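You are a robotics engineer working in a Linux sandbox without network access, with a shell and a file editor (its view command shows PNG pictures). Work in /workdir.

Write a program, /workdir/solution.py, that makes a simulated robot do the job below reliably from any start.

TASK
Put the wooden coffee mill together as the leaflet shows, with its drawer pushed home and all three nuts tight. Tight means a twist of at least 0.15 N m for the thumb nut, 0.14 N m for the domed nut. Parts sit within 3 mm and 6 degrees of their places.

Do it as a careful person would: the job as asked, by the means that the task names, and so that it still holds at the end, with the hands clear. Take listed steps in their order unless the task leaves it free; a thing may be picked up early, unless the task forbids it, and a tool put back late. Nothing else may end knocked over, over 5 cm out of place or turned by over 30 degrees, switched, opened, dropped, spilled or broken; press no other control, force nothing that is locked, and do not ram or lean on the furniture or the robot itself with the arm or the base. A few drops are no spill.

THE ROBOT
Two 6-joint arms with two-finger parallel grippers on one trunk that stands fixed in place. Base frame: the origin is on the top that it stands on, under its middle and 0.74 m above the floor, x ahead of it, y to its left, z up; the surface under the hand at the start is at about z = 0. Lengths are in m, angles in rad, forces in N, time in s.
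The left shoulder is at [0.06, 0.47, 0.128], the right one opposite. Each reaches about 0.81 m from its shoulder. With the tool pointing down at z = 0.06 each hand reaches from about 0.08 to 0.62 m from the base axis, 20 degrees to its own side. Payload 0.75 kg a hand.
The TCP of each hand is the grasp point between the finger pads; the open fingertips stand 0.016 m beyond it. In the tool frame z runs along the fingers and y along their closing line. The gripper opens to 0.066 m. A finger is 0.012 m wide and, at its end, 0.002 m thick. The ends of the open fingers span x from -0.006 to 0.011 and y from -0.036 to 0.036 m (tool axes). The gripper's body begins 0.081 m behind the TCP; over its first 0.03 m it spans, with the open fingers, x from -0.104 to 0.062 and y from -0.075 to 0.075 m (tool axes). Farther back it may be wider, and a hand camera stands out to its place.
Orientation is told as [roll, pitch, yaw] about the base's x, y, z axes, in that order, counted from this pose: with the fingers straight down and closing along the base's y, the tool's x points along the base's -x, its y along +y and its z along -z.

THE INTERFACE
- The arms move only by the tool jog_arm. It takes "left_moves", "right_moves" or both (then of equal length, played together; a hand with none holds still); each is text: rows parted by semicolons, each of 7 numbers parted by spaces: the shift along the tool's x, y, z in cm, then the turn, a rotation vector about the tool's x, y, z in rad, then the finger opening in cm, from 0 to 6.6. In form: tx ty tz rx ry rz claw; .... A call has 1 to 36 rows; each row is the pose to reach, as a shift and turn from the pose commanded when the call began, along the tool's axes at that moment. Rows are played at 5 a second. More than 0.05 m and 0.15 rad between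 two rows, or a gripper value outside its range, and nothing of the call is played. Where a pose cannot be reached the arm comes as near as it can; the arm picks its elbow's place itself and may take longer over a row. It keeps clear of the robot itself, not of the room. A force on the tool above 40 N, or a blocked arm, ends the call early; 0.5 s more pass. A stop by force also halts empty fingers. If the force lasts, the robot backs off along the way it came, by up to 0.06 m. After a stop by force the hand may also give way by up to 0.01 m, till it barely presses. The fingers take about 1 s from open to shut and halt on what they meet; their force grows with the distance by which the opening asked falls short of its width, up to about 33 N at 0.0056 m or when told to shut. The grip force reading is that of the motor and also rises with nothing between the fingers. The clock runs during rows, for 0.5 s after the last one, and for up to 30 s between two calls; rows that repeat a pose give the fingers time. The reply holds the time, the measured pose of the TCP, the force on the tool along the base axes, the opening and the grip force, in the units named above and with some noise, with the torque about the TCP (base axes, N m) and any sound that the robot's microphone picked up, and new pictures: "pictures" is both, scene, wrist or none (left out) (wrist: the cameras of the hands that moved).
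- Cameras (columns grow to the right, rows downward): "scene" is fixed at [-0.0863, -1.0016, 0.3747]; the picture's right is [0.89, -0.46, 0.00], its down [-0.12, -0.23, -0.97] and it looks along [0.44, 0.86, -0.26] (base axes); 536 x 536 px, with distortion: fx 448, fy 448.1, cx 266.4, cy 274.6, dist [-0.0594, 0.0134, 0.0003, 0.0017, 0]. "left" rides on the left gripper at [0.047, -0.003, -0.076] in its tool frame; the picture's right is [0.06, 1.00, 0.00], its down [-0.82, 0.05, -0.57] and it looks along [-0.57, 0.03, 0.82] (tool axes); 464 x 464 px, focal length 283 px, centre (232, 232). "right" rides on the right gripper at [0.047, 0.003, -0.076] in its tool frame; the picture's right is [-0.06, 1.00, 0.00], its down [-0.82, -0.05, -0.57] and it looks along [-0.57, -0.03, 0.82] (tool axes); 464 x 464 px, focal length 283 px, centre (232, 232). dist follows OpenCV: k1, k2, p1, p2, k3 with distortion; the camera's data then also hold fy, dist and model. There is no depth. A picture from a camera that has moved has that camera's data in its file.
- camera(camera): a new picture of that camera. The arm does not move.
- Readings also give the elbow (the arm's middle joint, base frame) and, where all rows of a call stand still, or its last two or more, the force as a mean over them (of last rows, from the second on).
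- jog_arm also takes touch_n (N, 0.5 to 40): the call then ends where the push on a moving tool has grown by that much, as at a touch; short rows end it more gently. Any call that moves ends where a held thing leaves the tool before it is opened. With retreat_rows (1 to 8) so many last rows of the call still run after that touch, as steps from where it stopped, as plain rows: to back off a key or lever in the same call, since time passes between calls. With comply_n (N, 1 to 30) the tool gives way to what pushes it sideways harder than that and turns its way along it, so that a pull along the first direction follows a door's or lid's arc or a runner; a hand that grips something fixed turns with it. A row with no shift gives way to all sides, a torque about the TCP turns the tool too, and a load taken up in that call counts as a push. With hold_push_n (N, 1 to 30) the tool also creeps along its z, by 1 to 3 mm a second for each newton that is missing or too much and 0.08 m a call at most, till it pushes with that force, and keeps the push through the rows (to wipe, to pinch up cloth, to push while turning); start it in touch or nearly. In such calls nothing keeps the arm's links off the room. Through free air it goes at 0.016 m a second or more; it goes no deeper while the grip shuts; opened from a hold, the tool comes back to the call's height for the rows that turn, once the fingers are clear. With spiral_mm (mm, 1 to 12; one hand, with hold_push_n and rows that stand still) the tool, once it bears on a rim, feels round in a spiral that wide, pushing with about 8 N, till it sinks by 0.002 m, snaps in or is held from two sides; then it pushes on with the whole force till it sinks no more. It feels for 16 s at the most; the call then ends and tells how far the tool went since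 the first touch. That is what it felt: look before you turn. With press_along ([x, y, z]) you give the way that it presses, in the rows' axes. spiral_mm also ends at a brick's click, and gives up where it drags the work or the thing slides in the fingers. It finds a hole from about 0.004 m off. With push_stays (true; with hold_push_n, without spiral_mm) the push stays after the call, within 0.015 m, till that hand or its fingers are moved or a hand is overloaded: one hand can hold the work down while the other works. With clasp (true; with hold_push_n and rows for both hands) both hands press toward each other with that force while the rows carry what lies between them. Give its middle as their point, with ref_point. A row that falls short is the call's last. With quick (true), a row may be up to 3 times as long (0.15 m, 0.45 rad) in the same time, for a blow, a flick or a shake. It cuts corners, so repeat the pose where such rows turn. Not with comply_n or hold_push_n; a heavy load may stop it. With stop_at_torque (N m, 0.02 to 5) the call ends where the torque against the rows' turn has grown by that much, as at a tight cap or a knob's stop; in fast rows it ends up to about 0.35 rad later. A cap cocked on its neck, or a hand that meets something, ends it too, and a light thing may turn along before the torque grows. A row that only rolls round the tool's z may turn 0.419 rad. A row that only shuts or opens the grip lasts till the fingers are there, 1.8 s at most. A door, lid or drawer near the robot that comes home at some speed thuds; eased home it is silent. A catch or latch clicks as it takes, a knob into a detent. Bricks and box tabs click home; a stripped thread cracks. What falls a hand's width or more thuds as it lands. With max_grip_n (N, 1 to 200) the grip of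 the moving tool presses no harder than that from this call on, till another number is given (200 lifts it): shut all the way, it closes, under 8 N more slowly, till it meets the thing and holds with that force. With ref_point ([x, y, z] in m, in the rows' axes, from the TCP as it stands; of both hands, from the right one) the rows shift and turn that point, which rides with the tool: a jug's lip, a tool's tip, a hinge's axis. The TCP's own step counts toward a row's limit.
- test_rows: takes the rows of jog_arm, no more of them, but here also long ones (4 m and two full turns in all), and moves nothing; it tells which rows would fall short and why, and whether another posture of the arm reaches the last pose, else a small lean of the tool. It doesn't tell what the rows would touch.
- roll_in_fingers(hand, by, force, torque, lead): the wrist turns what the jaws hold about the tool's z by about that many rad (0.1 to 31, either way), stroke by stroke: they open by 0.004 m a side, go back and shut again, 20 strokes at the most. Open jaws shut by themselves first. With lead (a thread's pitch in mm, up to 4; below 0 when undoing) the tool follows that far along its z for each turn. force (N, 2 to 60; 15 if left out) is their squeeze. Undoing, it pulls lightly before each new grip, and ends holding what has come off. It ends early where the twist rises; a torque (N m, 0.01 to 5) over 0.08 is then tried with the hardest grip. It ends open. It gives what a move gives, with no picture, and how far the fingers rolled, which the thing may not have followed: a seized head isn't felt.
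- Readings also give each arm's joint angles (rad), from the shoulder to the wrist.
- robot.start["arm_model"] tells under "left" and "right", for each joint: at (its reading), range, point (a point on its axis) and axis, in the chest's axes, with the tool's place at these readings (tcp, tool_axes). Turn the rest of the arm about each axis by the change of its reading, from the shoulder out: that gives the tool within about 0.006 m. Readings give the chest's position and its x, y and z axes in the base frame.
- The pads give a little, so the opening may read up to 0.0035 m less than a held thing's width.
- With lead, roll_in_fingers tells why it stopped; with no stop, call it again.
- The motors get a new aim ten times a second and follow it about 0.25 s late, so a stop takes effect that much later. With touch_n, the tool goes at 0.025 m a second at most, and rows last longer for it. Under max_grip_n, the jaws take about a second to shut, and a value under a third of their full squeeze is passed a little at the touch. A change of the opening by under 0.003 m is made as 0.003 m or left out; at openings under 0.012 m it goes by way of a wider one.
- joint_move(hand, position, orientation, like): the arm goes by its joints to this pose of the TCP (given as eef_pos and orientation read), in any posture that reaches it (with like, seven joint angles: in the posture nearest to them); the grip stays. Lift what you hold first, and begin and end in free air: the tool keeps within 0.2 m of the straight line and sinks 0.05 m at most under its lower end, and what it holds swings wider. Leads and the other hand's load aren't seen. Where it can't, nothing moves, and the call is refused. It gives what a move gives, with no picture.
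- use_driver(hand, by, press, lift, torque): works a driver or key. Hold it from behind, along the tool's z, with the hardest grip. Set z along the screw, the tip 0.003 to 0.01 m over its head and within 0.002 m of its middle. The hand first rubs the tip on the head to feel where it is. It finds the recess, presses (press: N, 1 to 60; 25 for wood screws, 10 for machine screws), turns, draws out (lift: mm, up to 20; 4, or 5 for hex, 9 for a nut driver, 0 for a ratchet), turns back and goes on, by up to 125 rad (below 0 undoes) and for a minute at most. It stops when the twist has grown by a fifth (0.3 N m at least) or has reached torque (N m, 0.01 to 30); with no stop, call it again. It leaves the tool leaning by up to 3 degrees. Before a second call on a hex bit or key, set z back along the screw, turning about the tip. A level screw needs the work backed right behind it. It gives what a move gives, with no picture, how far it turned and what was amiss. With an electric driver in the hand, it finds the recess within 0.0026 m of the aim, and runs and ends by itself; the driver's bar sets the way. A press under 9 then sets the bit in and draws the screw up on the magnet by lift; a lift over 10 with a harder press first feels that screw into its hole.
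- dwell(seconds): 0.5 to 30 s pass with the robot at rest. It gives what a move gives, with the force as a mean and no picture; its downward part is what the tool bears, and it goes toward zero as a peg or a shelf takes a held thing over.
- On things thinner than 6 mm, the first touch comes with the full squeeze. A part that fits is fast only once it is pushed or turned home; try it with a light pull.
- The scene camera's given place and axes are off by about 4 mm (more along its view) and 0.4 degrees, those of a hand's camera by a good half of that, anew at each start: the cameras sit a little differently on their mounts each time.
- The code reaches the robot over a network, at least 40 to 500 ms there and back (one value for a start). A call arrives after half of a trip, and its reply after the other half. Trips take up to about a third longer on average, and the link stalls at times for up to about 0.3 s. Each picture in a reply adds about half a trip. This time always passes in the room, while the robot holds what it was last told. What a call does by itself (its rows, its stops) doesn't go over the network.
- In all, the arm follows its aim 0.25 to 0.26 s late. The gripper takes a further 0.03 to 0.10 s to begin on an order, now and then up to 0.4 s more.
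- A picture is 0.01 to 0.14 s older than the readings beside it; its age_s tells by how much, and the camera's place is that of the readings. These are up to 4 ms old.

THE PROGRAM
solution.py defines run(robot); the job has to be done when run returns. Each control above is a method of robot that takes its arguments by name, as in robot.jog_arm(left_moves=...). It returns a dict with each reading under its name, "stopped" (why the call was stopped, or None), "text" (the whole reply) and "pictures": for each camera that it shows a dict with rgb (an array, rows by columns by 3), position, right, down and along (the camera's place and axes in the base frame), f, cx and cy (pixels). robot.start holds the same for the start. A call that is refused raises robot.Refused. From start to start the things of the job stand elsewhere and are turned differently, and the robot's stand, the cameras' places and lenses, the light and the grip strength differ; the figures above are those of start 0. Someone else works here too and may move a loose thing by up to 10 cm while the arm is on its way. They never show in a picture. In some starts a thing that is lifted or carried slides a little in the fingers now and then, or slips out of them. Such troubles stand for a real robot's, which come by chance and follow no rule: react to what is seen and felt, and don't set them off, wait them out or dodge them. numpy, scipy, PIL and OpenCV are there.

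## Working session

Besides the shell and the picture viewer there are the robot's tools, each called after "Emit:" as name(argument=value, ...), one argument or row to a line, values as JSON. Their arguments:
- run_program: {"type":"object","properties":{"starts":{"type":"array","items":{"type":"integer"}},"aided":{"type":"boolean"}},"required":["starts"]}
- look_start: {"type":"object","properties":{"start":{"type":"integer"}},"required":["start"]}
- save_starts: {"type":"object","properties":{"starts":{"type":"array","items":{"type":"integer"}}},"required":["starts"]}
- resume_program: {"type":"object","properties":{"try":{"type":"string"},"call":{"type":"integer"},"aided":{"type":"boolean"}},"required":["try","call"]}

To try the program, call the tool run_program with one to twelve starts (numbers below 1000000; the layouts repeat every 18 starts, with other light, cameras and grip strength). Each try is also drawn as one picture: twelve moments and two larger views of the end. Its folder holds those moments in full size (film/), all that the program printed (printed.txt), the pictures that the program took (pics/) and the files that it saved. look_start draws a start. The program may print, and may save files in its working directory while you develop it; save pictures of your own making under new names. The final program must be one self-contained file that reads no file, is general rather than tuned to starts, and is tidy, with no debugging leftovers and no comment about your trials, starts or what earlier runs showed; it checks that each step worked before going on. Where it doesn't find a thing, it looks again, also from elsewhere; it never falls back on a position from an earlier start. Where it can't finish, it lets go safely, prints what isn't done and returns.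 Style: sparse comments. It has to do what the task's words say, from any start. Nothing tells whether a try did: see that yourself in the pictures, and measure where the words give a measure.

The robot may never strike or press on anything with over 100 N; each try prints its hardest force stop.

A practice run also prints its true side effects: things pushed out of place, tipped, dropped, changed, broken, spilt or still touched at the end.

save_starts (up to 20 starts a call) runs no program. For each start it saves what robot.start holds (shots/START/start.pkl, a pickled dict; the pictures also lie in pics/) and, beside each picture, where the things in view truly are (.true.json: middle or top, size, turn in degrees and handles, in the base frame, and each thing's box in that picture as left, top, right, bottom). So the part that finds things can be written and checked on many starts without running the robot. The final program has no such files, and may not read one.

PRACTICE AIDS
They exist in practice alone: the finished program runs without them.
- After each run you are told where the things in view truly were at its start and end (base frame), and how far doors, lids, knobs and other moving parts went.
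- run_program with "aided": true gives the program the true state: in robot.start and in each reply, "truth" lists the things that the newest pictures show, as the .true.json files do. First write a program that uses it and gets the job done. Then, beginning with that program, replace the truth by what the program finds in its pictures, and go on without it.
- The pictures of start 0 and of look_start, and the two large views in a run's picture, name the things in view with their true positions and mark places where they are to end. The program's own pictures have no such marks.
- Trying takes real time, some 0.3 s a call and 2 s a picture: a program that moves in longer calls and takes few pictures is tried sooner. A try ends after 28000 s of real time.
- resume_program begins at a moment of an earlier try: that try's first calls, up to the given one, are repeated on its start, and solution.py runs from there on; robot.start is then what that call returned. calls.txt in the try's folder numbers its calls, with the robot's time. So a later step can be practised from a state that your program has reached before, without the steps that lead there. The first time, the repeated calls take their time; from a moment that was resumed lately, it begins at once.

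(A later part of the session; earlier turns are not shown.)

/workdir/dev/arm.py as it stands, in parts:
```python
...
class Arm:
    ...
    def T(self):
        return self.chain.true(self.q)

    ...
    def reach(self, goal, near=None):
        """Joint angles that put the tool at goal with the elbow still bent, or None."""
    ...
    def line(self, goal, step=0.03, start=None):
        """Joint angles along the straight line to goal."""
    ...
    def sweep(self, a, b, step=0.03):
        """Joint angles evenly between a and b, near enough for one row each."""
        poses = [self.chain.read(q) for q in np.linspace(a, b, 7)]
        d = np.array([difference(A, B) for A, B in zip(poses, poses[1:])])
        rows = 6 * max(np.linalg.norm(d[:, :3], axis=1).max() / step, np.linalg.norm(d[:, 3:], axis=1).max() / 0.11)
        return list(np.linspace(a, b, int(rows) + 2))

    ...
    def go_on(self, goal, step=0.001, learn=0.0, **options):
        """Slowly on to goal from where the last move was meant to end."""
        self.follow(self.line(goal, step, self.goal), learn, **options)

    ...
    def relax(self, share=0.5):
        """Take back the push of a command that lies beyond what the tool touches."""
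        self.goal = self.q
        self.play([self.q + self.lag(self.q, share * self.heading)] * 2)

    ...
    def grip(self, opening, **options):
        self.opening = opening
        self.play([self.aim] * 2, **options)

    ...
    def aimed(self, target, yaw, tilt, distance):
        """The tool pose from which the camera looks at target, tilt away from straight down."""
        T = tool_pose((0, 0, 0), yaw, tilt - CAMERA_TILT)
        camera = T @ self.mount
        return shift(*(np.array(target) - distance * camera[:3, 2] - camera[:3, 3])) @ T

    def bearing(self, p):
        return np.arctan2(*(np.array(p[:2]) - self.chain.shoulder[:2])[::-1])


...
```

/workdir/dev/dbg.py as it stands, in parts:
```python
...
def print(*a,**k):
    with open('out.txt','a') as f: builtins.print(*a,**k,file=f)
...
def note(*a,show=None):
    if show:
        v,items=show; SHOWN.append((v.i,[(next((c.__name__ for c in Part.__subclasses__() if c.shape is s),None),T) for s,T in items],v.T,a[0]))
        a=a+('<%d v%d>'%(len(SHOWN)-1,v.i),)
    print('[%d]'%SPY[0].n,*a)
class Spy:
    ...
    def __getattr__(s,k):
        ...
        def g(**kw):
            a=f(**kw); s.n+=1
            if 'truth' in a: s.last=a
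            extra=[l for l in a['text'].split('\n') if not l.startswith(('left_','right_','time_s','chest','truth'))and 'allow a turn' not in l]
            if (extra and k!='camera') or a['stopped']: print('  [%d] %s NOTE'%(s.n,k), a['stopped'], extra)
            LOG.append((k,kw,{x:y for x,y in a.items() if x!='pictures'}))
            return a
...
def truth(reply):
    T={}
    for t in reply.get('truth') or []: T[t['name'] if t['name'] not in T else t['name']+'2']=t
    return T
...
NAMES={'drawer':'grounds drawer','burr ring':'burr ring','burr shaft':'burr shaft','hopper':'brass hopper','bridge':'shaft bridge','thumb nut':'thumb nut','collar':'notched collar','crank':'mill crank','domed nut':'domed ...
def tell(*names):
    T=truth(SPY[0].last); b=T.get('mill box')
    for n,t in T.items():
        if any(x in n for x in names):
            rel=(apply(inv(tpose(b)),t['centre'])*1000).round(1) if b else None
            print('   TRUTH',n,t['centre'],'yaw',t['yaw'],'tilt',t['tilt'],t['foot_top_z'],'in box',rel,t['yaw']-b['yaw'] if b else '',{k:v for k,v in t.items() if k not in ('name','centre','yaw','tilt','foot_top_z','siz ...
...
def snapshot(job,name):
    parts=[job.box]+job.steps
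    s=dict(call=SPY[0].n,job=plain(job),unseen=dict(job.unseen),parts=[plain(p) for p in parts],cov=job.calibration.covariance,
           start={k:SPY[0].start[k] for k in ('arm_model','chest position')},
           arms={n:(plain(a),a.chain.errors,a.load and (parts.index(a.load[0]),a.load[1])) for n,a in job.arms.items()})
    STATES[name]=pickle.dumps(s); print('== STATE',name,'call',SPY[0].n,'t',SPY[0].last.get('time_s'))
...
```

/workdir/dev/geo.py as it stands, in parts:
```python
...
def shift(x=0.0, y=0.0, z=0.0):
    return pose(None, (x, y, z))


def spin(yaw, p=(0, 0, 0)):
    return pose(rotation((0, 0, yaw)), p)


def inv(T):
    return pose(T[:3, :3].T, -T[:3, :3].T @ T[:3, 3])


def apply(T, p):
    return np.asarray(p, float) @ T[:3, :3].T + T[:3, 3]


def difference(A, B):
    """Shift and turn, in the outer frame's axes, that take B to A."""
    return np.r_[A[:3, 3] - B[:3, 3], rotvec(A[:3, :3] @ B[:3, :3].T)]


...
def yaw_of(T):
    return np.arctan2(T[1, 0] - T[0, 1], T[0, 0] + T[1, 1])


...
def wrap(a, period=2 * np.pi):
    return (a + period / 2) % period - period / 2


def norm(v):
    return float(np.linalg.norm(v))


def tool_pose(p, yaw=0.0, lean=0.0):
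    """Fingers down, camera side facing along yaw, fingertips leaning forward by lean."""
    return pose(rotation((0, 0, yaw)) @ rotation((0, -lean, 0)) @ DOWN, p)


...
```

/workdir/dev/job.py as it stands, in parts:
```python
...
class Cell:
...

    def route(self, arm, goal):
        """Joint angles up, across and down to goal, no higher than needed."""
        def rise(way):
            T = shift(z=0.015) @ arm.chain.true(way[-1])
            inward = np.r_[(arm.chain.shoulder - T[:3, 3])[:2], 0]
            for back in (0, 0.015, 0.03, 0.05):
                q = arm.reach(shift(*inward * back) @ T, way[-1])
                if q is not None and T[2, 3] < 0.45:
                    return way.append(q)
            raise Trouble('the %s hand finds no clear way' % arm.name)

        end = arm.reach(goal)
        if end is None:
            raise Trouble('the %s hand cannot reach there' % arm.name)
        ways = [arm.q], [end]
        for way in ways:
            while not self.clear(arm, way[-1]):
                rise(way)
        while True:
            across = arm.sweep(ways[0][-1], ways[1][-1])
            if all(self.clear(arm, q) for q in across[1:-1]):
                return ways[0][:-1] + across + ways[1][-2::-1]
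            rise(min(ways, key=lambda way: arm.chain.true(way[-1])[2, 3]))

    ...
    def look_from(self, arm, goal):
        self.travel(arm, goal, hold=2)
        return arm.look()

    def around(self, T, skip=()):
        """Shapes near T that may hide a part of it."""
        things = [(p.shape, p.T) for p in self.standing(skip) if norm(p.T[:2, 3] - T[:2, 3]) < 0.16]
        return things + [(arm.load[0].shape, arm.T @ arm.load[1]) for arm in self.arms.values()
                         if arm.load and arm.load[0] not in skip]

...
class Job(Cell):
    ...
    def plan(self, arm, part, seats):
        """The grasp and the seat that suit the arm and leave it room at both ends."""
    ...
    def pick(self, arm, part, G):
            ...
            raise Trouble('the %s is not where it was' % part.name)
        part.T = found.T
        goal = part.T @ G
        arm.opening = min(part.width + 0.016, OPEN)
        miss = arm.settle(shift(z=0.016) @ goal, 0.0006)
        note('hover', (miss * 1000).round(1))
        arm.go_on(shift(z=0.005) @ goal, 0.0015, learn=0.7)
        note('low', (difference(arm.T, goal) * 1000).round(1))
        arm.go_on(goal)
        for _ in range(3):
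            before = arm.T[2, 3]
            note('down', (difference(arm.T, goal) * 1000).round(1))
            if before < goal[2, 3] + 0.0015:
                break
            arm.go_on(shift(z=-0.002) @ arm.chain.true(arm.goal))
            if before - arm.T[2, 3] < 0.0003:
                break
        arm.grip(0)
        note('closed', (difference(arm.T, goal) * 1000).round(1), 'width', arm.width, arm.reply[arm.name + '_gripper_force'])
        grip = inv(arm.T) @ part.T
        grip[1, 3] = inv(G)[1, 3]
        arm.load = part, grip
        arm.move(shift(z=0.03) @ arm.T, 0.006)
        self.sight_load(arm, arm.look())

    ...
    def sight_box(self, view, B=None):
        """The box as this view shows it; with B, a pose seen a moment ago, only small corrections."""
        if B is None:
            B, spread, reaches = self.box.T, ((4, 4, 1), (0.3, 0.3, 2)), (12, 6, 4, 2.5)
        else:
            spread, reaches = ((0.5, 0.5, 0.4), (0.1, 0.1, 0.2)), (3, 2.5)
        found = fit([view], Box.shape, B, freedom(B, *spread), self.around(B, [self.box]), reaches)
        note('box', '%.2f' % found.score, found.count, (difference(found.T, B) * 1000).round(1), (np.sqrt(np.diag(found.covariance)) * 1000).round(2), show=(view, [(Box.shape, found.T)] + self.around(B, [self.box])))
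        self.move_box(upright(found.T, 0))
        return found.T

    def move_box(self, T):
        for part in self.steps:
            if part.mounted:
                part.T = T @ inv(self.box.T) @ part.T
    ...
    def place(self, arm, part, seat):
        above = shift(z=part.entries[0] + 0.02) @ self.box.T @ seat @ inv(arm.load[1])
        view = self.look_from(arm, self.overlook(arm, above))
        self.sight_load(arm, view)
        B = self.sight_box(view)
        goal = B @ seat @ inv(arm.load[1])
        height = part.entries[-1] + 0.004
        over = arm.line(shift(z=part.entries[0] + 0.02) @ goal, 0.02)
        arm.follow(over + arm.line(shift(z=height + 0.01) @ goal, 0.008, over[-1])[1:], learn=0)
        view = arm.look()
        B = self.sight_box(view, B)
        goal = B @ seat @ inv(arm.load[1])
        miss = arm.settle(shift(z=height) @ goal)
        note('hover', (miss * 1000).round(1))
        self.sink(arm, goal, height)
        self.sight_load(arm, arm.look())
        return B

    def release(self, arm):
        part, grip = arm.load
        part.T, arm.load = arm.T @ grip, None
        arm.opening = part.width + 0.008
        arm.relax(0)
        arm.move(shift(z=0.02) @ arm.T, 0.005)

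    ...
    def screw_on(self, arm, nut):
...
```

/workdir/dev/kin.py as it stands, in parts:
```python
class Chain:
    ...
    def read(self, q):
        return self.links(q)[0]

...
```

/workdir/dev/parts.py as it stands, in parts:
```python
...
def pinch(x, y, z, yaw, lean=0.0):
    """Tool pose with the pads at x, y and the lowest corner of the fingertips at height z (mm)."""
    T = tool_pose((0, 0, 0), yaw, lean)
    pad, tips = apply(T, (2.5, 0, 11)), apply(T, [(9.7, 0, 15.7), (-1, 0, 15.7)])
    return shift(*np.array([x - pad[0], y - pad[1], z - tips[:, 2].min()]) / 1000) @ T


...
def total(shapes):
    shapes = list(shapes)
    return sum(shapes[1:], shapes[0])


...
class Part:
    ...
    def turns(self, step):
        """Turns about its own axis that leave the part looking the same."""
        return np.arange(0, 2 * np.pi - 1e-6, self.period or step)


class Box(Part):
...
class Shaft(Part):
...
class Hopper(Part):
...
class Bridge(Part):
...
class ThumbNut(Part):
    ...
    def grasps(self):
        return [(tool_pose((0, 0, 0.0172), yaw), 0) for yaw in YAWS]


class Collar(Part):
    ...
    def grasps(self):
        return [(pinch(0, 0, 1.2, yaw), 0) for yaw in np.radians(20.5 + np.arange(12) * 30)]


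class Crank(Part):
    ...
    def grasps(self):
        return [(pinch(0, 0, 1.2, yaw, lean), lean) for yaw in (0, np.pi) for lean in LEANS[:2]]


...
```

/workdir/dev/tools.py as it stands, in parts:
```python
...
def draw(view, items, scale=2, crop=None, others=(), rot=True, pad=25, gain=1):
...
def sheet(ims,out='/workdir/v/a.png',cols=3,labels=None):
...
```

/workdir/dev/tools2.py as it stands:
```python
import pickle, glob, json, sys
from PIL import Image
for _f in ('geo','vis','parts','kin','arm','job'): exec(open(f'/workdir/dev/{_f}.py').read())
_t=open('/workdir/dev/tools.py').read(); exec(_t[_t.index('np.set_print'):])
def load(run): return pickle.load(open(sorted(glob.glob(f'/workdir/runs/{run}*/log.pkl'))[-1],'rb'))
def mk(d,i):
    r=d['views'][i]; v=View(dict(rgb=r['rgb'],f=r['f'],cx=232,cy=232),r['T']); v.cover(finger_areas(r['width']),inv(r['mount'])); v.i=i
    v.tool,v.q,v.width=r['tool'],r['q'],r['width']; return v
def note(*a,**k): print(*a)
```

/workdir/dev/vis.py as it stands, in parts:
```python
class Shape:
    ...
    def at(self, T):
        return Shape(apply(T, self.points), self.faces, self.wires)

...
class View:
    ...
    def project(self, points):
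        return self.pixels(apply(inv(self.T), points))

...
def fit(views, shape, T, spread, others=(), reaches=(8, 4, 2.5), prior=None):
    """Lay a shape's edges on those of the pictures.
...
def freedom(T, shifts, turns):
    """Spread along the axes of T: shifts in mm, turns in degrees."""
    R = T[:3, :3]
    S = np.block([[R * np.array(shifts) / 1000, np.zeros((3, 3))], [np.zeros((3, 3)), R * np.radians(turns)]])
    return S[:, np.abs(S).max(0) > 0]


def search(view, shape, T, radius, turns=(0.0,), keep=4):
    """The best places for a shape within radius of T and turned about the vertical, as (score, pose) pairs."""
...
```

```bash
cd /workdir; python3 - <<'E'
import re
p='dev/job.py'; s=open(p).read()
a=s.index("        arm.go_on(goal)\n        for _ in range(3):"); b=s.index("        grip = inv(arm.T) @ part.T")
s=s[:a]+"""        arm.go_on(goal)
        note('down', (difference(arm.T, goal) * 1000).round(1))
        if arm.T[2, 3] > goal[2, 3] + 0.0015:
            arm.go_on(shift(z=-0.002) @ goal)
        arm.relax(-0.4)
        note('eased', (difference(arm.T, goal) * 1000).round(1))
        arm.grip(0)
        note('closed', (difference(arm.T, goal) * 1000).round(1), 'width', arm.width, arm.reply[arm.name + '_gripper_force'])
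"""+s[b:]
s=s.replace("""        over = arm.line(shift(z=part.entries[0] + 0.02) @ goal, 0.02)
""","""        over = self.route(arm, shift(z=part.entries[0] + 0.02) @ goal, 0.02)
""")
s=s.replace("def route(self, arm, goal):","def route(self, arm, goal, step=0.03):").replace("across = arm.sweep(ways[0][-1], ways[1][-1])","across = arm.sweep(ways[0][-1], ways[1][-1], step)")
s=s.replace("        end = arm.reach(goal)\n        if end is None:","        end = arm.reach(goal, arm.q if norm(difference(goal, arm.T)[3:]) < 0.5 else None)\n        if end is None:")
open(p,'w').write(s)
p='dev/parts.py'; s=open(p).read()
s=s.replace("tool_pose((0, 0, 0.0172), yaw)","tool_pose((0, 0, 0.0187), yaw)").replace("pinch(0, 0, 1.2, yaw)","pinch(0, 0, 2.5, yaw)").replace("pinch(0, 0, 1.2, yaw, lean)","pinch(0, 0, 2.5, yaw, lean)")
open(p,'w').write(s)
p='dev/dbg.py'; s=open(p).read()
s=s.replace("and 'allow a turn' not in l]","and 'allow a turn' not in l and 'stops so far' not in l]")
s=s.replace("if (extra and k!='camera') or a['stopped']: print('  [%d] %s NOTE'%(s.n,k), a['stopped'], extra)","if (extra and k!='camera') or a['stopped']: print('  [%d] %s NOTE'%(s.n,k), extra or a['stopped'])")
open(p,'w').write(s)
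E
cat > dev/m2.py <<'E'
def inspect(job,arm,tilt=0.9):
    c=job.box.T[:3,3]+(0,0,0.14); job.look_from(arm,arm.aimed(c,arm.bearing(c),tilt,0.2))
def main(job,robot):
    arm=job.arms['right']
    job.steps[4].mounted=True
    for k,part in enumerate(job.steps):
        if part.mounted or k<5: continue
        TAG[0]=part.name
        yaw=yaw_of(inv(job.box.T)@job.steps[2].T); note('shaft yaw',np.degrees(yaw))
        G,seat=job.plan(arm,part,[part.seat@spin(a+wrap(yaw,np.pi/2)) for a in part.turns(np.radians(15))])
        job.pick(arm,part,G); snapshot(job,'hold%d'%k)
        job.place(arm,part,seat); tell(NAMES[part.name],'mill box'); snapshot(job,'on%d'%k)
        if 'nut' in part.name: job.screw_on(arm,part)
        else: job.release(arm); part.mounted=True
        inspect(job,arm); tell(NAMES[part.name],'mill box'); snapshot(job,'done%d'%k)
        if k==6: break
E
./b m2 013 bridge
```

```text
/workdir/runs/013_start4/log.pkl call 192
ok 1264 lines
```

Emit:
resume_program(
  try="013_start4",
  call=192,
  aided=true,
)

```text
start 4: the program ran to its end; ended at 787 s after 162 calls; force stops 0; side effects: none; picture: runs/019_start4/film.png
truly, at the start (base frame, m): mill box middle [0.227, -0.04, 0.077], turned -83.0 degrees; grounds drawer middle [0.275, 0.27, 0.031], turned -85.0 degrees; burr ring middle [0.389, 0.296, 0.027], turned -85.0 degrees; burr shaft middle [0.383, 0.195, 0.075], turned -85.0 degrees; brass hopper middle [0.259, 0.133, 0.027], turned -85.0 degrees; shaft bridge middle [0.415, -0.33, 0.026], turned -90.0 degrees; notched collar middle [0.295, -0.42, 0.015], turned -90.0 degrees; mill crank middle [0.337, -0.324, 0.04], turned -90.0 degrees; domed nut middle [0.235, -0.37, 0.02], turned -90.0 degrees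; thumb nut middle [0.245, -0.25, 0.016], turned -90.0 degrees; thumb nut middle [0.245, -0.31, 0.016], turned -90.0 degrees; mill fittings board middle [0.325, -0.33, 0.011], turned -90.0 degrees; mill parts board middle [0.322, 0.209, 0.012], turned -85.0 degrees; box mill leaflet middle [0.581, -0.419, 0.133], turned -92.0 degrees
truly, at the end (base frame, m): mill box middle [0.224, -0.041, 0.077], turned -87.0 degrees; grounds drawer middle [0.274, 0.27, 0.031], turned -85.0 degrees; burr ring middle [0.226, -0.041, 0.092], turned -132.0 degrees; burr shaft middle [0.225, -0.041, 0.117], turned -83.0 degrees; brass hopper middle [0.226, -0.04, 0.116], turned -73.0 degrees; shaft bridge middle [0.225, -0.04, 0.138], turned -87.0 degrees; notched collar middle [0.295, -0.42, 0.015], turned -90.0 degrees; mill crank middle [0.337, -0.324, 0.04], turned -90.0 degrees; domed nut middle [0.235, -0.37, 0.02], turned -90.0 degrees; thumb nut middle [0.228, -0.091, 0.147], turned -58.0 degrees; thumb nut middle [0.223, 0.009, 0.147], turned -57.0 degrees; mill parts board middle [0.321, 0.209, 0.012], turned -85.0 degrees; mill fittings board middle [0.325, -0.33, 0.011], turned -90.0 degrees
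truly, parts that move: pink cake box right front ear turns from 90 (shut) to 0 (open) degrees: -0 at the start, -0 to -0 on the way, -0 at the end
```

```bash
cd /workdir; cut -c1-170 runs/019_start4/out.txt | grep -v "height\|shut\|hover"
```

```text
[192] shaft yaw 1.7138414123151586
[192] plan thumb nut cost 0.26 yaw [45. 84.] lean 0.0
[195] refind 0.61 [ 0.9 -0.7 -0.9  1.7 -1.3 -0. ] <0 v0>
[199] low [-0.5 -0.8  5.   5.2  2.9  2.6]
[200] down [-0.1 -0.3  0.3  5.   2.7  2.2]
[201] eased [-0.4 -1.1  0.4  0.1  6.2  0.3]
[202] closed [-0.9 -0.1  0.5  3.5  9.7  0.1] width 0.0204 32.9
[204] load 0.62 123 [ -0.6  -0.1  -0.2  -5.1 -33.9   0. ] [ 0.23  0.24  0.41 15.77 15.22  0.3 ] <1 v1>
== STATE hold5 call 204 t None
[206] load 0.66 123 [ 0.4  0.2 -0.3 -8.4 23.6 -0. ] [ 0.18  0.26  0.42 11.73 15.96  0.58] <2 v2>
[206] box 0.60 347 [-0.3 -0.3 -0.1 -0.8  1.5  1.5] [0.27 0.13 0.26 1.59 2.87 1.77] <3 v2>
[208] box 0.56 365 [ 0.2  0.2  0.1 -0.1  0.6  0.4] [0.16 0.1  0.21 1.16 1.47 1.41] <4 v3>
[217] load 0.70 121 [ 0.5 -0.2 -0.9  5.9  8.7 -0. ] [ 0.18  0.25  0.4  10.95 16.22  0.08] <5 v4>
   TRUTH mill box [0.228, -0.04, 0.077] yaw -83.0 tilt 0 [0.0, 0.153] in box [ 0.  0. 77.] 0.0 
   TRUTH thumb nut [0.235, -0.089, 0.153] yaw -49.0 tilt 0 [0.147, 0.159] in box [ 49.5   1.  153. ] 34.0 
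   TRUTH thumb nut2 [0.245, -0.31, 0.016] yaw -90.0 tilt 0 [0.01, 0.022] in box [270.1 -16.   16. ] -7.0 
== STATE on5 call 217 t None
[223] nut 0.64 [-0.3  0.1 -0.4  0.   0.   0. ] [0.14 0.14 0.33 0.   0.   0.  ] <6 v5>
[223] box 0.86 132 [1.  0.2 0.1 2.4 0.6 0.2] [0.32 0.38 0.25 4.08 4.58 2.54] <7 v5>
[223]    by box [ 0.3 -0.8  4.9]
[226] centred [ 0.   0.1 -0.   1.1 -1.2 -0.7] [-0.2 -0.3 -0.2]
[228] stroke 0.0204 [-0.4 -0.1 -0.7] 0.05
[232] stroke 0.0206 [-0.6 -0.1 -0.9] 0.05
[236] stroke 0.0206 [-0.8 -0.2 -1.1] 0.09
[240] stroke 0.0204 [-0.4 -0.6 -1.1] 0.07
[244] stroke 0.0204 [-0.4 -0.7 -1. ] 0.06
[248] stroke 0.0206 [-0.5 -0.2 -0.4] 0.04
  [252] jog_arm NOTE ['stopped in row 4 (right hand): the torque grew by the amount asked; the commanded pose is now the measured one']
[252] stroke 0.0204 [-0.4 -0.2 -0.3] -0.1
[255] nut 0.28 [-0.3  0.8 -0.3  0.   0.   0. ] [0.2  0.19 0.55 0.   0.   0.  ] <8 v6>
[255] box 0.76 150 [ -1.4  -1.    0.2   2.9  -4.4 -34.4] [0.24 0.32 0.23 3.11 3.11 2.41] <9 v6>
[255]    by box [-2.   3.7 -0.4]
[260] centred [ 0.   0.1  0.   2.4  0.7 -5.1] [-0.2 -0.7 -0.4]
[262] tighten 0.0204 0.13 lag 0.019
[265] nut 0.63 [-0.5 -0.6  0.2  0.   0.   0. ] [0.17 0.16 0.37 0.   0.   0.  ] <10 v7>
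[265] box 0.84 156 [-0.1 -0.4  0.1  3.4 -3.6 -0.2] [0.21 0.3  0.21 2.94 2.8  2.32] <11 v7>
[265]    by box [-0.2  0.1  0.3]
[267] centred [ 0.1 -0.2 -0.1  1.6  2.4 -0. ] [-0.  -0.8 -0.3]
[269] tighten 0.0204 0.17 lag 0.020
   TRUTH mill box [0.226, -0.041, 0.077] yaw -85.0 tilt 0 [0.0, 0.153] in box [ 0.  0. 77.] 0.0 
   TRUTH thumb nut [0.231, -0.091, 0.147] yaw -56.0 tilt 0 [0.141, 0.153] in box [ 50.2   0.6 147. ] 29.0 
   TRUTH thumb nut2 [0.245, -0.31, 0.016] yaw -90.0 tilt 0 [0.01, 0.022] in box [269.6  -4.5  16. ] -5.0 
== STATE done5 call 273 t None
[273] shaft yaw 1.7138414123151595
[273] plan thumb nut cost 0.11 yaw [45. 97.] lean 0.0
[276] refind 0.60 [ 1.2 -0.8 -0.9  1.2 -1.2  0. ] <12 v9>
[281] low [ 0.1  0.6  5.3 -0.   0.4  2.1]
[282] down [-0.4  0.1  0.4 -0.4  0.1  1.6]
[283] eased [-0.4  0.1  0.3  0.8  1.2  6.5]
[284] closed [-0.5  0.   0.3  0.8  1.2  6.5] width 0.0204 33.0
[286] load 0.62 123 [ -0.1  -0.1  -0.4   2.4 -27.4  -0. ] [ 0.25  0.25  0.42 16.02 14.8   0.04] <13 v10>
== STATE hold6 call 286 t None
[288] load 0.66 123 [ 0.3  0.   0.   6.  29.3  0. ] [ 0.17  0.24  0.41 11.18 15.77  0.38] <14 v11>
[288] box 0.66 322 [-0.5 -0.3  0.3  4.1 -1.1  2.9] [0.23 0.12 0.23 1.4  2.36 1.45] <15 v11>
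[290] box 0.95 190 [ 0.6 -0.3 -0.7 -0.3  0.3  0.7] [0.13 0.17 0.15 1.63 1.61 1.71] <16 v12>
[299] load 0.71 122 [-0.3 -0.1  0.   7.9  9.8  0. ] [ 0.16  0.3   0.4  12.62 15.73  0.38] <17 v13>
   TRUTH mill box [0.226, -0.041, 0.077] yaw -85.0 tilt 0 [0.0, 0.153] in box [ 0.  0. 77.] 0.0 
   TRUTH thumb nut [0.231, -0.091, 0.147] yaw -56.0 tilt 0 [0.141, 0.153] in box [ 50.2   0.6 147. ] 29.0 
   TRUTH thumb nut2 [0.223, 0.008, 0.153] yaw -36.0 tilt 1 [0.147, 0.159] in box [-49.1   1.3 153. ] 49.0 
== STATE on6 call 299 t None
[305] nut 0.61 [-0.2  0.6  0.8  0.   0.   0. ] [0.13 0.14 0.36 0.   0.   0.  ] <18 v14>
[305] box 0.71 402 [-1.   0.1 -0.5 -2.4  3.2 -2.1] [0.27 0.11 0.21 1.33 3.48 1.22] <19 v14>
[305]    by box [ 0.6 -0.7  6. ]
[308] centred [-0.3  0.5  0.2  2.4  2.3 -2.2] [-0.   0.5 -0.1]
[310] stroke 0.0204 [-0.7  0.4 -0.3] 0.04
[314] stroke 0.0209 [-0.7 -0.1 -0.4] 0.05
[318] stroke 0.0206 [-0.6  0.4  0.5] 0.04
[322] stroke 0.0204 [-0.9  0.4 -0.1] -0.01
[326] stroke 0.0204 [-1.   0.5 -0.2] 0.06
[330] stroke 0.0206 [-1.5  1.4  0.9] 0.05
  [334] jog_arm NOTE ['stopped in row 5 (right hand): the torque grew by the amount asked; the commanded pose is now the measured one']
[334] stroke 0.0206 [-0.7  0.2  1. ] -0.08
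[337] nut 0.62 [-1.   0.5  0.2  0.   0.   0. ] [0.15 0.17 0.38 0.   0.   0.  ] <20 v15>
[337] box 0.67 415 [ -1.3   0.5  -0.4  -0.2   0.8 -10. ] [0.2  0.1  0.18 1.17 2.42 1.23] <21 v15>
[337]    by box [ 0.  -0.3  0.6]
[341] centred [-0.3  0.4  0.6  3.8  2.9  4.7] [-0.3 -0.5  0.3]
[343] tighten 0.0202 0.26 lag 0.021
[346] nut 0.54 [ 1.2 -0.2 -0.2  0.   0.   0. ] [0.15 0.18 0.4  0.   0.   0.  ] <22 v16>
[346] box 0.66 423 [  0.3  -0.   -0.6   0.5   0.9 -26.7] [0.22 0.1  0.19 1.16 2.83 1.23] <23 v16>
[346]    by box [ 0.1 -0.5  0.4]
[348] centred [-0.2  0.1 -0.1 -0.6 -1.9  0.1] [-0.6 -0.1 -0.2]
[350] tighten 0.0202 0.22 lag 0.019
   TRUTH mill box [0.224, -0.041, 0.077] yaw -87.0 tilt 0 [0.0, 0.153] in box [ 0.  0. 77.] 0.0 
   TRUTH thumb nut [0.228, -0.091, 0.147] yaw -58.0 tilt 0 [0.141, 0.153] in box [ 50.1   1.4 147. ] 29.0 
   TRUTH thumb nut2 [0.223, 0.009, 0.147] yaw -57.0 tilt 0 [0.141, 0.153] in box [-50.    1.6 147. ] 30.0 
== STATE done6 call 354 t None
```

```bash
cd /workdir; ./b m3 019 done5
```

```text
/workdir/runs/019_start4/log.pkl call 273
ok 1266 lines
```

Emit:
resume_program(
  try="019_start4",
  call=273,
  aided=true,
)

```text
start 4: the program ran to its end; ended at 746 s after 93 calls; force stops 0; side effects: none; picture: runs/020_start4/film.png
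truly, at the start (base frame, m): mill box middle [0.227, -0.04, 0.077], turned -83.0 degrees; grounds drawer middle [0.275, 0.27, 0.031], turned -85.0 degrees; burr ring middle [0.389, 0.296, 0.027], turned -85.0 degrees; burr shaft middle [0.383, 0.195, 0.075], turned -85.0 degrees; brass hopper middle [0.259, 0.133, 0.027], turned -85.0 degrees; shaft bridge middle [0.415, -0.33, 0.026], turned -90.0 degrees; notched collar middle [0.295, -0.42, 0.015], turned -90.0 degrees; mill crank middle [0.337, -0.324, 0.04], turned -90.0 degrees; domed nut middle [0.235, -0.37, 0.02], turned -90.0 degrees; thumb nut middle [0.245, -0.25, 0.016], turned -90.0 degrees; thumb nut middle [0.245, -0.31, 0.016], turned -90.0 degrees; mill fittings board middle [0.325, -0.33, 0.011], turned -90.0 degrees; mill parts board middle [0.322, 0.209, 0.012], turned -85.0 degrees; box mill leaflet middle [0.581, -0.419, 0.133], turned -92.0 degrees
truly, at the end (base frame, m): mill box middle [0.208, -0.062, 0.077], turned -97.0 degrees; grounds drawer middle [0.274, 0.27, 0.031], turned -85.0 degrees; burr ring middle [0.209, -0.062, 0.092], turned -143.0 degrees; burr shaft middle [0.209, -0.062, 0.117], turned -92.0 degrees; brass hopper middle [0.209, -0.062, 0.116], turned -84.0 degrees; shaft bridge middle [0.209, -0.061, 0.138], turned -97.0 degrees; notched collar middle [0.295, -0.42, 0.015], turned -90.0 degrees; mill crank middle [0.337, -0.324, 0.04], turned -90.0 degrees; domed nut middle [0.235, -0.37, 0.02], turned -90.0 degrees; thumb nut middle [0.203, -0.112, 0.147], turned -68.0 degrees; thumb nut middle [0.245, -0.31, 0.016], turned -90.0 degrees; mill parts board middle [0.321, 0.209, 0.012], turned -85.0 degrees; mill fittings board middle [0.325, -0.33, 0.011],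 turned -90.0 degrees
truly, parts that move: pink cake box right front ear turns from 90 (shut) to 0 (open) degrees: -0 at the start, -0 to -0 on the way, -0 at the end
```

```bash
cd /workdir; cut -c1-330 runs/020_start4/out.txt | grep -v "\] box\|   r box"
```

```text
   miss [ 0.2 -0.   0.9]
== STATE c call 283 t 612.7
  [286] jog_arm NOTE ['stopped in row 5 (right hand): the torque grew by the amount asked; the commanded pose is now the measured one']
0.12 0.02 through False turned 0.064
   after box [0.222, -0.046] -89.0 nut rel 30.0 w 0.0192 32.6 tw -0.02 lag 0.000 q6 -2.779
   miss [ 0.2 -0.  -0.2]
  [295] jog_arm NOTE ['stopped in row 4 (right hand): the torque grew by the amount asked; the commanded pose is now the measured one']
0.15 0.02 through False turned 0.048
   after box [0.222, -0.047] -88.0 nut rel 29.0 w 0.0192 32.8 tw -0.09 lag 0.000 q6 -2.809
   miss [-0.   0.2 -0. ]
  [307] jog_arm NOTE ['stopped in row 4 (right hand): the torque grew by the amount asked; the commanded pose is now the measured one']
0.18 0.02 through False turned 0.010
   after box [0.222, -0.048] -88.0 nut rel 29.0 w 0.0197 32.6 tw -0.06 lag 0.000 q6 -2.843
   miss [ 0.1 -0.1 -0.4]
0.22 0.02 through True turned 0.294
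   after box [0.221, -0.049] -89.0 nut rel 29.0 w 0.0178 32.6 tw 0.04 lag 0.007 q6 -2.556
   miss [-0.2  0.5 -0.1]
  [326] jog_arm NOTE ['stopped in row 3 (right hand): the held thing left the tool; the commanded pose is now the measured one']
0.18 0.08 through False turned 0.170
   after box [0.217, -0.058] -92.0 nut rel 29.0 w 0.0 25.8 tw 0.05 lag 0.000 q6 -2.671
   miss [ 0.4 -0.2 -0.3]
0.22 0.08 through True turned 0.303
   after box [0.217, -0.058] -92.0 nut rel 29.0 w 0.0 25.7 tw 0.04 lag -0.003 q6 -2.548
   miss [-0.3 -0.2  0.2]
0.26 0.08 through True turned 0.295
   after box [0.208, -0.062] -97.0 nut rel 29.0 w 0.0 25.7 tw 0.04 lag 0.006 q6 -2.531
   miss [-0.  -0.5  0.4]
  [354] roll_in_fingers NOTE ['fingers rolled: 0.0', 'strokes: 0', 'stopped: the jaws are shut, and hold nothing']
   builtin box [0.208, -0.062] -97.0 nut rel 29.0 w 0.0 25.7 tw -0.02 lag 0.000 q6 -2.848
   miss [-0.  -0.5  0.4]
  [361] roll_in_fingers NOTE ['fingers rolled: 0.0', 'strokes: 0', 'stopped: the jaws are shut, and hold nothing']
   builtin box [0.208, -0.062] -97.0 nut rel 29.0 w 0.0 25.8 tw 0.01 lag 0.000 q6 -2.852
   miss [-0.2  0.3 -0.6]
```

```bash
cd /workdir; grep "\] box\|   r box" runs/020_start4/out.txt | cut -c1-150 | head -8; ./s 020 c4 f0 v1 f1 v3 f2 v5 f3 v7
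```

```text
[278] box 0.32 166 [-1.8  0.8  0.5  0.7  1.9 16.5] [0.33 0.42 0.44 3.32 2.98 3.78] <0 v0>
   r box [0.222, -0.046] -89.0 nut rel 30.0 w 0.0192 32.6 tw -0.02 lag 0.000 q6 -2.779
[290] box 0.26 152 [-0.6 -1.4 -0.1 -2.   1.2 16.4] [0.33 0.4  0.41 3.59 3.28 3.79] <1 v2>
   r box [0.222, -0.047] -88.0 nut rel 29.0 w 0.0192 32.8 tw -0.09 lag 0.000 q6 -2.809
[299] box 0.28 144 [ 0.6 -1.  -0.4  0.7  1.5 -1. ] [0.32 0.39 0.41 3.51 3.34 3.84] <2 v4>
   r box [0.222, -0.048] -88.0 nut rel 29.0 w 0.0197 32.6 tw -0.06 lag 0.000 q6 -2.843
[311] box 0.24 153 [-0.5 -0.5  0.  -2.1  1.9  6.8] [0.33 0.41 0.41 3.5  3.13 3.91] <3 v6>
   r box [0.221, -0.049] -89.0 nut rel 29.0 w 0.0178 32.6 tw 0.04 lag 0.007 q6 -2.556
```

View /workdir/v/a.png

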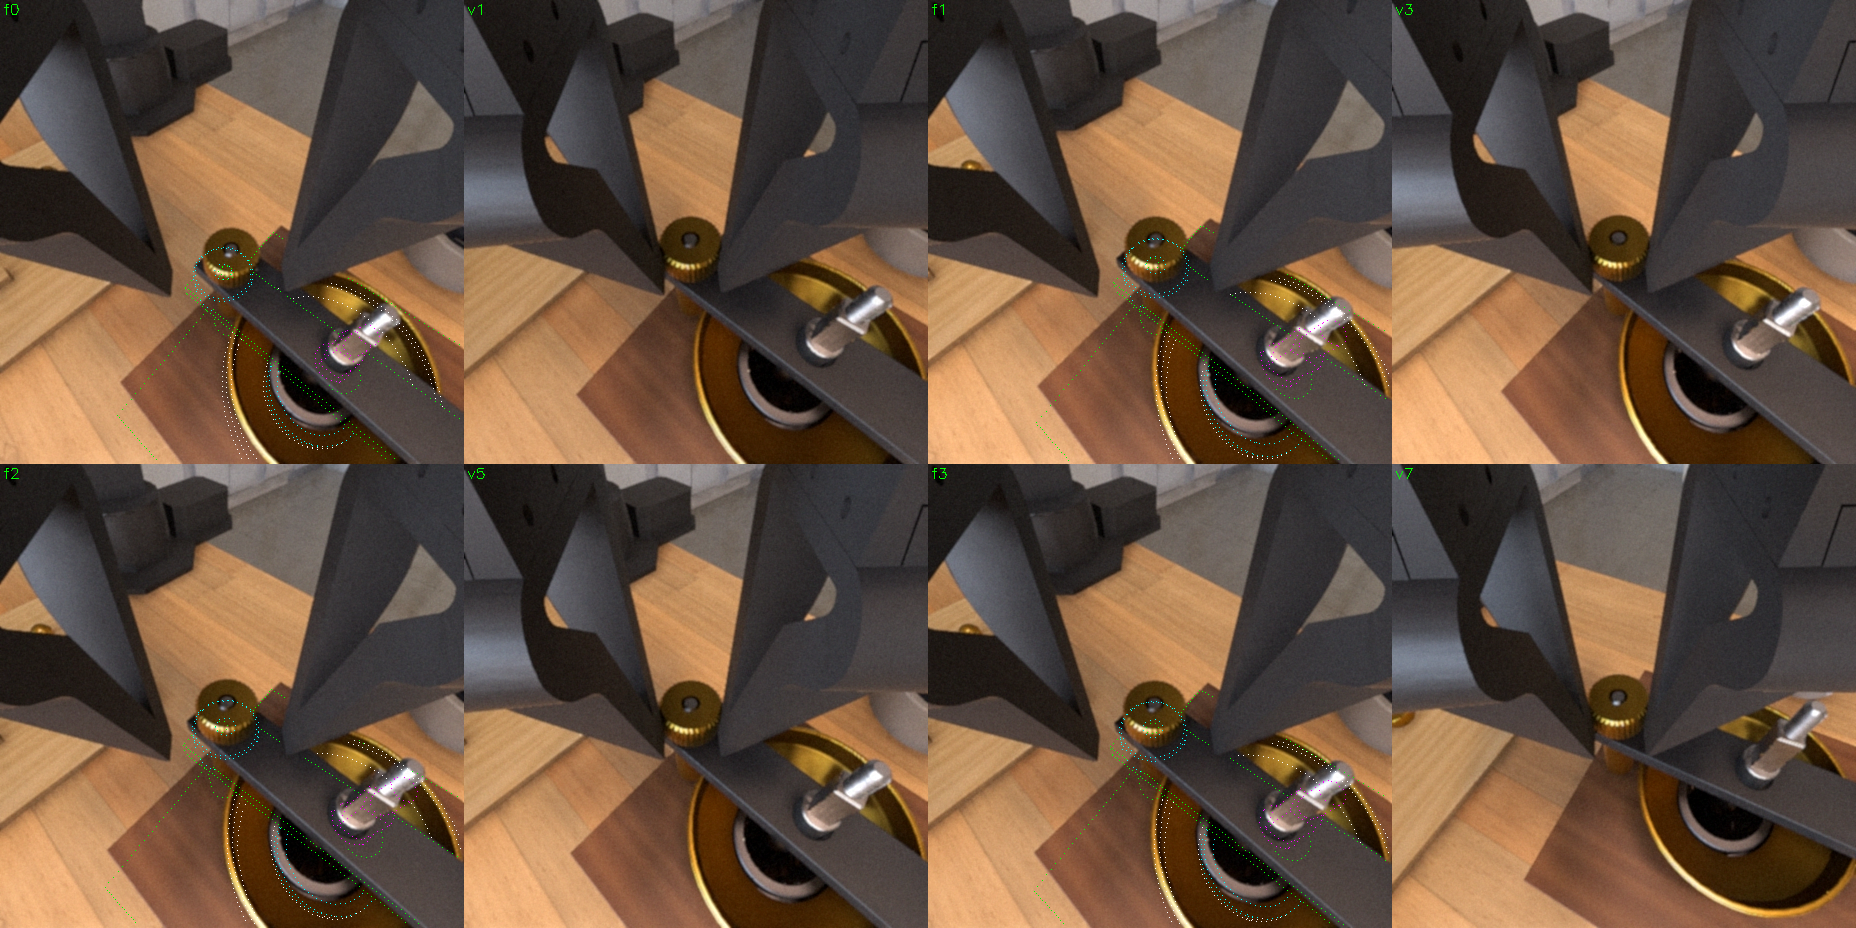

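```bash
cd /workdir; python3 - <<'E'
exec(open('dev/tools2.py').read())
d=load('020')
def b(r):
    T=truth(r) if r.get('truth') else {}
    return [(n,t['centre'],t['yaw']) for n,t in T.items() if n in('mill box','thumb nut')]
print(b(d['start']))
for k,kw,r in d['log'][:7]: print(k,r['right_eef_pos'],r['right_grip_width'],r['right_ft_force'],b(r))
print(b(d['views'][0]))
d=load('019')
for k,kw,r in d['log'][78:82]: print(k,r['right_eef_pos'],r['time_s'],b(r))
E
sed -n 270,280p runs/020_start4/calls.txt | cut -c1-120;  sed -n 270,274p runs/019_start4/calls.txt | cut -c1-120
```

```text
[('mill box', [0.221, -0.045, 0.077], -89.0), ('thumb nut', [0.223, -0.095, 0.147], -59.0)]
jog_arm [0.2411, -0.0985, 0.2136] 0.0307 [-5.0, -10.5, -6.3] [('mill box', [0.221, -0.045, 0.077], -89.0), ('thumb nut', [0.223, -0.095, 0.147], -59.0)]
jog_arm [0.2413, -0.0986, 0.2138] 0.0396 [-1.2, -2.6, 1.2] [('mill box', [0.221, -0.045, 0.077], -89.0), ('thumb nut', [0.223, -0.095, 0.147], -59.0)]
jog_arm [0.2372, -0.0953, 0.1728] 0.0396 [1.0, 0.8, 5.0] [('mill box', [0.221, -0.045, 0.077], -89.0), ('thumb nut', [0.223, -0.095, 0.147], -59.0)]
jog_arm [0.2371, -0.0954, 0.1706] 0.0396 [-1.8, -4.6, -0.8] [('mill box', [0.221, -0.045, 0.077], -89.0), ('thumb nut', [0.223, -0.095, 0.147], -59.0)]
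270 581.2 s jog_arm
271 583.3 s jog_arm
272 589.2 s jog_arm
273 589.5 s camera
274 592.6 s jog_arm
275 596.4 s jog_arm
276 598.5 s jog_arm
277 599.7 s jog_arm
278 599.9 s camera
279 603.1 s jog_arm
280 605.9 s jog_arm
270 578.9 s jog_arm
271 580.9 s jog_arm
272 586.9 s jog_arm
273 587.2 s camera
274 590.2 s jog_armTraceback (most recent call last):
  File "<stdin>", line 7, in <module>
KeyError: 'right_eef_pos'
```

```bash
cd /workdir; python3 - <<'E'
p='dev/job.py'; s=open(p).read()
s=s.replace("""        found = fit([view], Box.shape, B, freedom(B, *spread), self.around(B, [self.box]), reaches)
""","""        found = fit([view], Box.shape, B, freedom(B, *spread), self.around(B, [self.box]), reaches)
        if found.score < 0.5:
            mill = total([Box.shape] + [p.shape.at(inv(self.box.T) @ p.T) for p in self.steps if p.mounted])
            for _, T in search(view, mill, B, 0.02, np.radians(np.arange(-9, 10, 3)), keep=3):
                others = [(shape, T @ inv(B) @ X) for shape, X in self.around(B, [self.box])]
                other = fit([view], Box.shape, T, freedom(T, (2, 2, 1), (0.3, 0.3, 2)), others, (6, 4, 2.5))
                found = max(found, other, key=lambda f: f.score)
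""")
open(p,'w').write(s)
E
./b m3 019 done5
```

```text
/workdir/runs/019_start4/log.pkl call 273
ok 1272 lines
```

Emit:
resume_program(
  try="019_start4",
  call=273,
  aided=true,
)

```text
start 4: the program ran to its end; ended at 768 s after 94 calls; force stops 0; side effects: boxmill bridge is still touched; picture: runs/021_start4/film.png
truly, at the start (base frame, m): mill box middle [0.227, -0.04, 0.077], turned -83.0 degrees; grounds drawer middle [0.275, 0.27, 0.031], turned -85.0 degrees; burr ring middle [0.389, 0.296, 0.027], turned -85.0 degrees; burr shaft middle [0.383, 0.195, 0.075], turned -85.0 degrees; brass hopper middle [0.259, 0.133, 0.027], turned -85.0 degrees; shaft bridge middle [0.415, -0.33, 0.026], turned -90.0 degrees; notched collar middle [0.295, -0.42, 0.015], turned -90.0 degrees; mill crank middle [0.337, -0.324, 0.04], turned -90.0 degrees; domed nut middle [0.235, -0.37, 0.02], turned -90.0 degrees; thumb nut middle [0.245, -0.25, 0.016], turned -90.0 degrees; thumb nut middle [0.245, -0.31, 0.016], turned -90.0 degrees; mill fittings board middle [0.325, -0.33, 0.011], turned -90.0 degrees; mill parts board middle [0.322, 0.209, 0.012], turned -85.0 degrees; box mill leaflet middle [0.581, -0.419, 0.133], turned -92.0 degrees
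truly, at the end (base frame, m): mill box middle [0.221, -0.046, 0.077], turned -89.0 degrees; grounds drawer middle [0.274, 0.27, 0.031], turned -85.0 degrees; burr ring middle [0.223, -0.045, 0.092], turned -133.0 degrees; burr shaft middle [0.222, -0.045, 0.117], turned -85.0 degrees; brass hopper middle [0.223, -0.045, 0.116], turned -75.0 degrees; shaft bridge middle [0.222, -0.045, 0.138], turned -89.0 degrees; notched collar middle [0.295, -0.42, 0.015], turned -90.0 degrees; mill crank middle [0.337, -0.324, 0.04], turned -90.0 degrees; domed nut middle [0.235, -0.37, 0.02], turned -90.0 degrees; thumb nut middle [0.223, -0.096, 0.147], turned -62.0 degrees; thumb nut middle [0.245, -0.31, 0.016], turned -90.0 degrees; mill parts board middle [0.321, 0.209, 0.012], turned -85.0 degrees; mill fittings board middle [0.325, -0.33, 0.011], turned -90.0 degrees
```

```bash
cd /workdir; cut -c1-300 runs/021_start4/out.txt | sed 's/; the commanded pose is now the measured one//; s/\] \[.*<.*//' 
```

```text
[278] box 0.85 165 [ -4.6  -4.    0.4   1.2  -3.7 -68.3
   miss [ 0.3 -0.4  0.4]
== STATE c call 282 t 611.6
  [285] jog_arm NOTE ['stopped in row 8 (right hand): the torque grew by the amount asked']
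0.12 0.02 through False turned 0.103
   r box [0.221, -0.045] -89.0 nut rel 30.0 w 0.0206 33.2 tw -0.16 lag 0.000 q6 -2.741
   after box [0.221, -0.045] -89.0 nut rel 30.0 w 0.0206 33.2 tw -0.16 lag 0.000 q6 -2.741
[289] box 0.85 159 [ 0.  -0.2  0.3  1.4 -0.6  2.5
   miss [-0.  -0.4 -0.5]
  [295] jog_arm NOTE ['stopped in row 8 (right hand): the torque grew by the amount asked']
0.15 0.02 through False turned 0.116
   r box [0.221, -0.046] -89.0 nut rel 30.0 w 0.0206 33.1 tw -0.01 lag 0.000 q6 -2.739
   after box [0.221, -0.046] -89.0 nut rel 30.0 w 0.0206 33.1 tw -0.01 lag 0.000 q6 -2.739
[299] box 0.84 159 [-0.  -0.3  0.3  1.3 -2.1  2. 
   miss [ 0.4  0.2 -0.5]
  [305] jog_arm NOTE ['stopped in row 9 (right hand): the torque grew by the amount asked']
0.18 0.02 through False turned 0.138
   r box [0.221, -0.045] -89.0 nut rel 30.0 w 0.0204 32.9 tw -0.01 lag 0.000 q6 -2.710
   after box [0.221, -0.045] -89.0 nut rel 30.0 w 0.0204 32.9 tw -0.01 lag 0.000 q6 -2.710
[309] box 0.85 158 [ 0.  -0.1  0.4  2.5 -2.1 -0.6
   miss [-0.2 -0.  -0.7]
  [317] jog_arm NOTE ['stopped in row 12 (right hand): the torque grew by the amount asked']
0.22 0.02 through False turned 0.182
   r box [0.221, -0.045] -89.0 nut rel 29.0 w 0.0204 33.0 tw -0.02 lag 0.000 q6 -2.663
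   after box [0.221, -0.045] -89.0 nut rel 29.0 w 0.0204 33.0 tw -0.02 lag 0.000 q6 -2.663
[321] box 0.85 159 [ 0.1  0.2  0.2  2.3 -3.4 -2.4
   miss [ 0.1  0.2 -0.3]
  [329] jog_arm NOTE ['stopped in row 3 (right hand): the torque grew by the amount asked']
0.18 0.08 through False turned 0.146
   r box [0.221, -0.045] -89.0 nut rel 29.0 w 0.0206 33.2 tw -0.21 lag 0.000 q6 -2.697
   after box [0.221, -0.045] -89.0 nut rel 29.0 w 0.0206 33.2 tw -0.21 lag 0.000 q6 -2.697
[333] box 0.86 158 [ 0.  -0.   0.2  3.  -2.8 -1.4
   miss [ 0.5 -0.1 -0.4]
  [339] jog_arm NOTE ['stopped in row 4 (right hand): the torque grew by the amount asked']
0.22 0.08 through False turned 0.186
   r box [0.221, -0.046] -89.0 nut rel 29.0 w 0.0204 33.2 tw -0.22 lag 0.000 q6 -2.667
   after box [0.221, -0.046] -89.0 nut rel 29.0 w 0.0204 33.2 tw -0.22 lag 0.000 q6 -2.667
[343] box 0.85 160 [-0.3 -0.3  0.3  1.7 -1.5  6.1
   miss [ 0.4  0.5 -0.5]
0.26 0.08 through True turned 0.278
   r box [0.221, -0.046] -89.0 nut rel 29.0 w 0.0204 33.2 tw 0.26 lag 0.022 q6 -2.593
   after box [0.221, -0.046] -89.0 nut rel 29.0 w 0.0204 33.2 tw 0.26 lag 0.022 q6 -2.593
[352] box 0.87 158 [ 0.2  0.2  0.3  2.2 -2.2 -1.9
   miss [ 0.5  0.2 -0.7]
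  [355] roll_in_fingers NOTE ['fingers rolled: 0.0', 'strokes: 2', 'stopped: the twist at the wrist rose to the torque asked for']
   builtin box [0.221, -0.045] -89.0 nut rel 28.0 w 0.0331 0.1 tw -0.04 lag 0.000 q6 -2.639
[358] box 0.86 160 [-0.1  0.1  0.4  3.1 -1.9 -0.2
   miss [-0.1 -0.5 -0.7]
  [362] roll_in_fingers NOTE ['fingers rolled: 0.506', 'strokes: 1']
   builtin box [0.221, -0.046] -89.0 nut rel 27.0 w 0.0336 0.0 tw 0.01 lag 0.000 q6 -2.361
[365] box 0.84 161 [ 0.2 -0.3  0.3  1.1 -2.7 -1.9
   miss [ 0.1  0.4 -0.4]
```

```bash
cd /workdir; cat > dev/t9.py <<'E'
exec(open('/workdir/dev/tools2.py').read())
ims=[]
for run,idx in (('019',(2,3,8,11,12,17)),('021',(0,2))):
    d=load(run)
    for i in idx:
        v=mk(d,i); T=truth(d['views'][i]); rel=T['burr shaft']['yaw']-T['mill box']['yaw']
        B=[it for it in d['shown'] if it[0]==i and it[3]=='box']
        B=B[0][1][0][1] if B else d['box']
        if not [it for it in d['shown'] if it[0]==i and it[3]=='box']: B=fit([v],Box.shape,B,freedom(B,(4,4,1),(.3,.3,2)),(),(12,6,4,2.5)).T
        oth=[(Bridge.shape,B@Bridge.seat),(Hopper.shape,B@Hopper.seat),(Box.shape,B)]
        out=[]
        for a in range(-30,46,15):
            S=B@Shaft.seat@spin(np.radians(a))
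            f=fit([v],Shaft.shape,S,freedom(S,(0.7,0.7,0.5),(0.3,0.3,10)),oth,(4,3,2.5))
            out.append((f.score,np.degrees(yaw_of(inv(B)@f.T)),f))
        print(run,i,'true',rel,' '.join('%.2f:%.0f'%o[:2] for o in out),'top',(apply(inv(B)@max(out,key=lambda o:o[0])[2].T,(0,0,0.12))*1000).round(1))
        f=max(out,key=lambda o:o[0])[2]
        uv=v.project(apply(f.T,(0,0,0.106))).astype(int); c=(max(uv[0]-45,0),max(uv[1]-55,0),uv[0]+45,uv[1]+55)
        ims.append(draw(v,[(Shaft.shape,f.T)],4,c,others=oth))
sheet(ims,cols=4)
E
python3 dev/t9.py
```

```text
019 2 true 4.0 0.54:-21 0.52:-19 0.59:4 0.59:9 0.58:14 0.43:45 top [  0.4  -0.2 173.9]
019 3 true 4.0 0.50:-22 0.50:-19 0.54:-1 0.56:7 0.51:17 0.44:47 top [  0.3  -0.3 173.9]
019 8 true 4.0 0.51:-22 0.55:-12 0.59:4 0.56:11 0.55:29 0.54:44 top [  0.5  -0.1 173.8]
019 11 true 4.0 0.38:-19 0.41:-12 0.41:3 0.43:13 0.38:19 0.37:48 top [ -0.4  -0.3 174.1]
019 12 true 4.0 0.48:-29 0.59:-7 0.56:-2 0.54:11 0.51:27 0.51:47 top [ -0.5  -0.8 174.1]
019 17 true 4.0 0.48:-21 0.58:-6 0.64:-0 0.57:4 0.52:29 0.54:40 top [  0.3  -0.4 173.8]
021 0 true 4.0 0.42:-25 0.45:-17 0.59:6 0.60:7 0.41:26 0.44:43 top [ -0.4  -0.3 174.1]
021 2 true 4.0 0.45:-30 0.54:-2 0.58:5 0.58:5 0.47:28 0.42:43 top [ -0.3  -0.3 174.1]
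```

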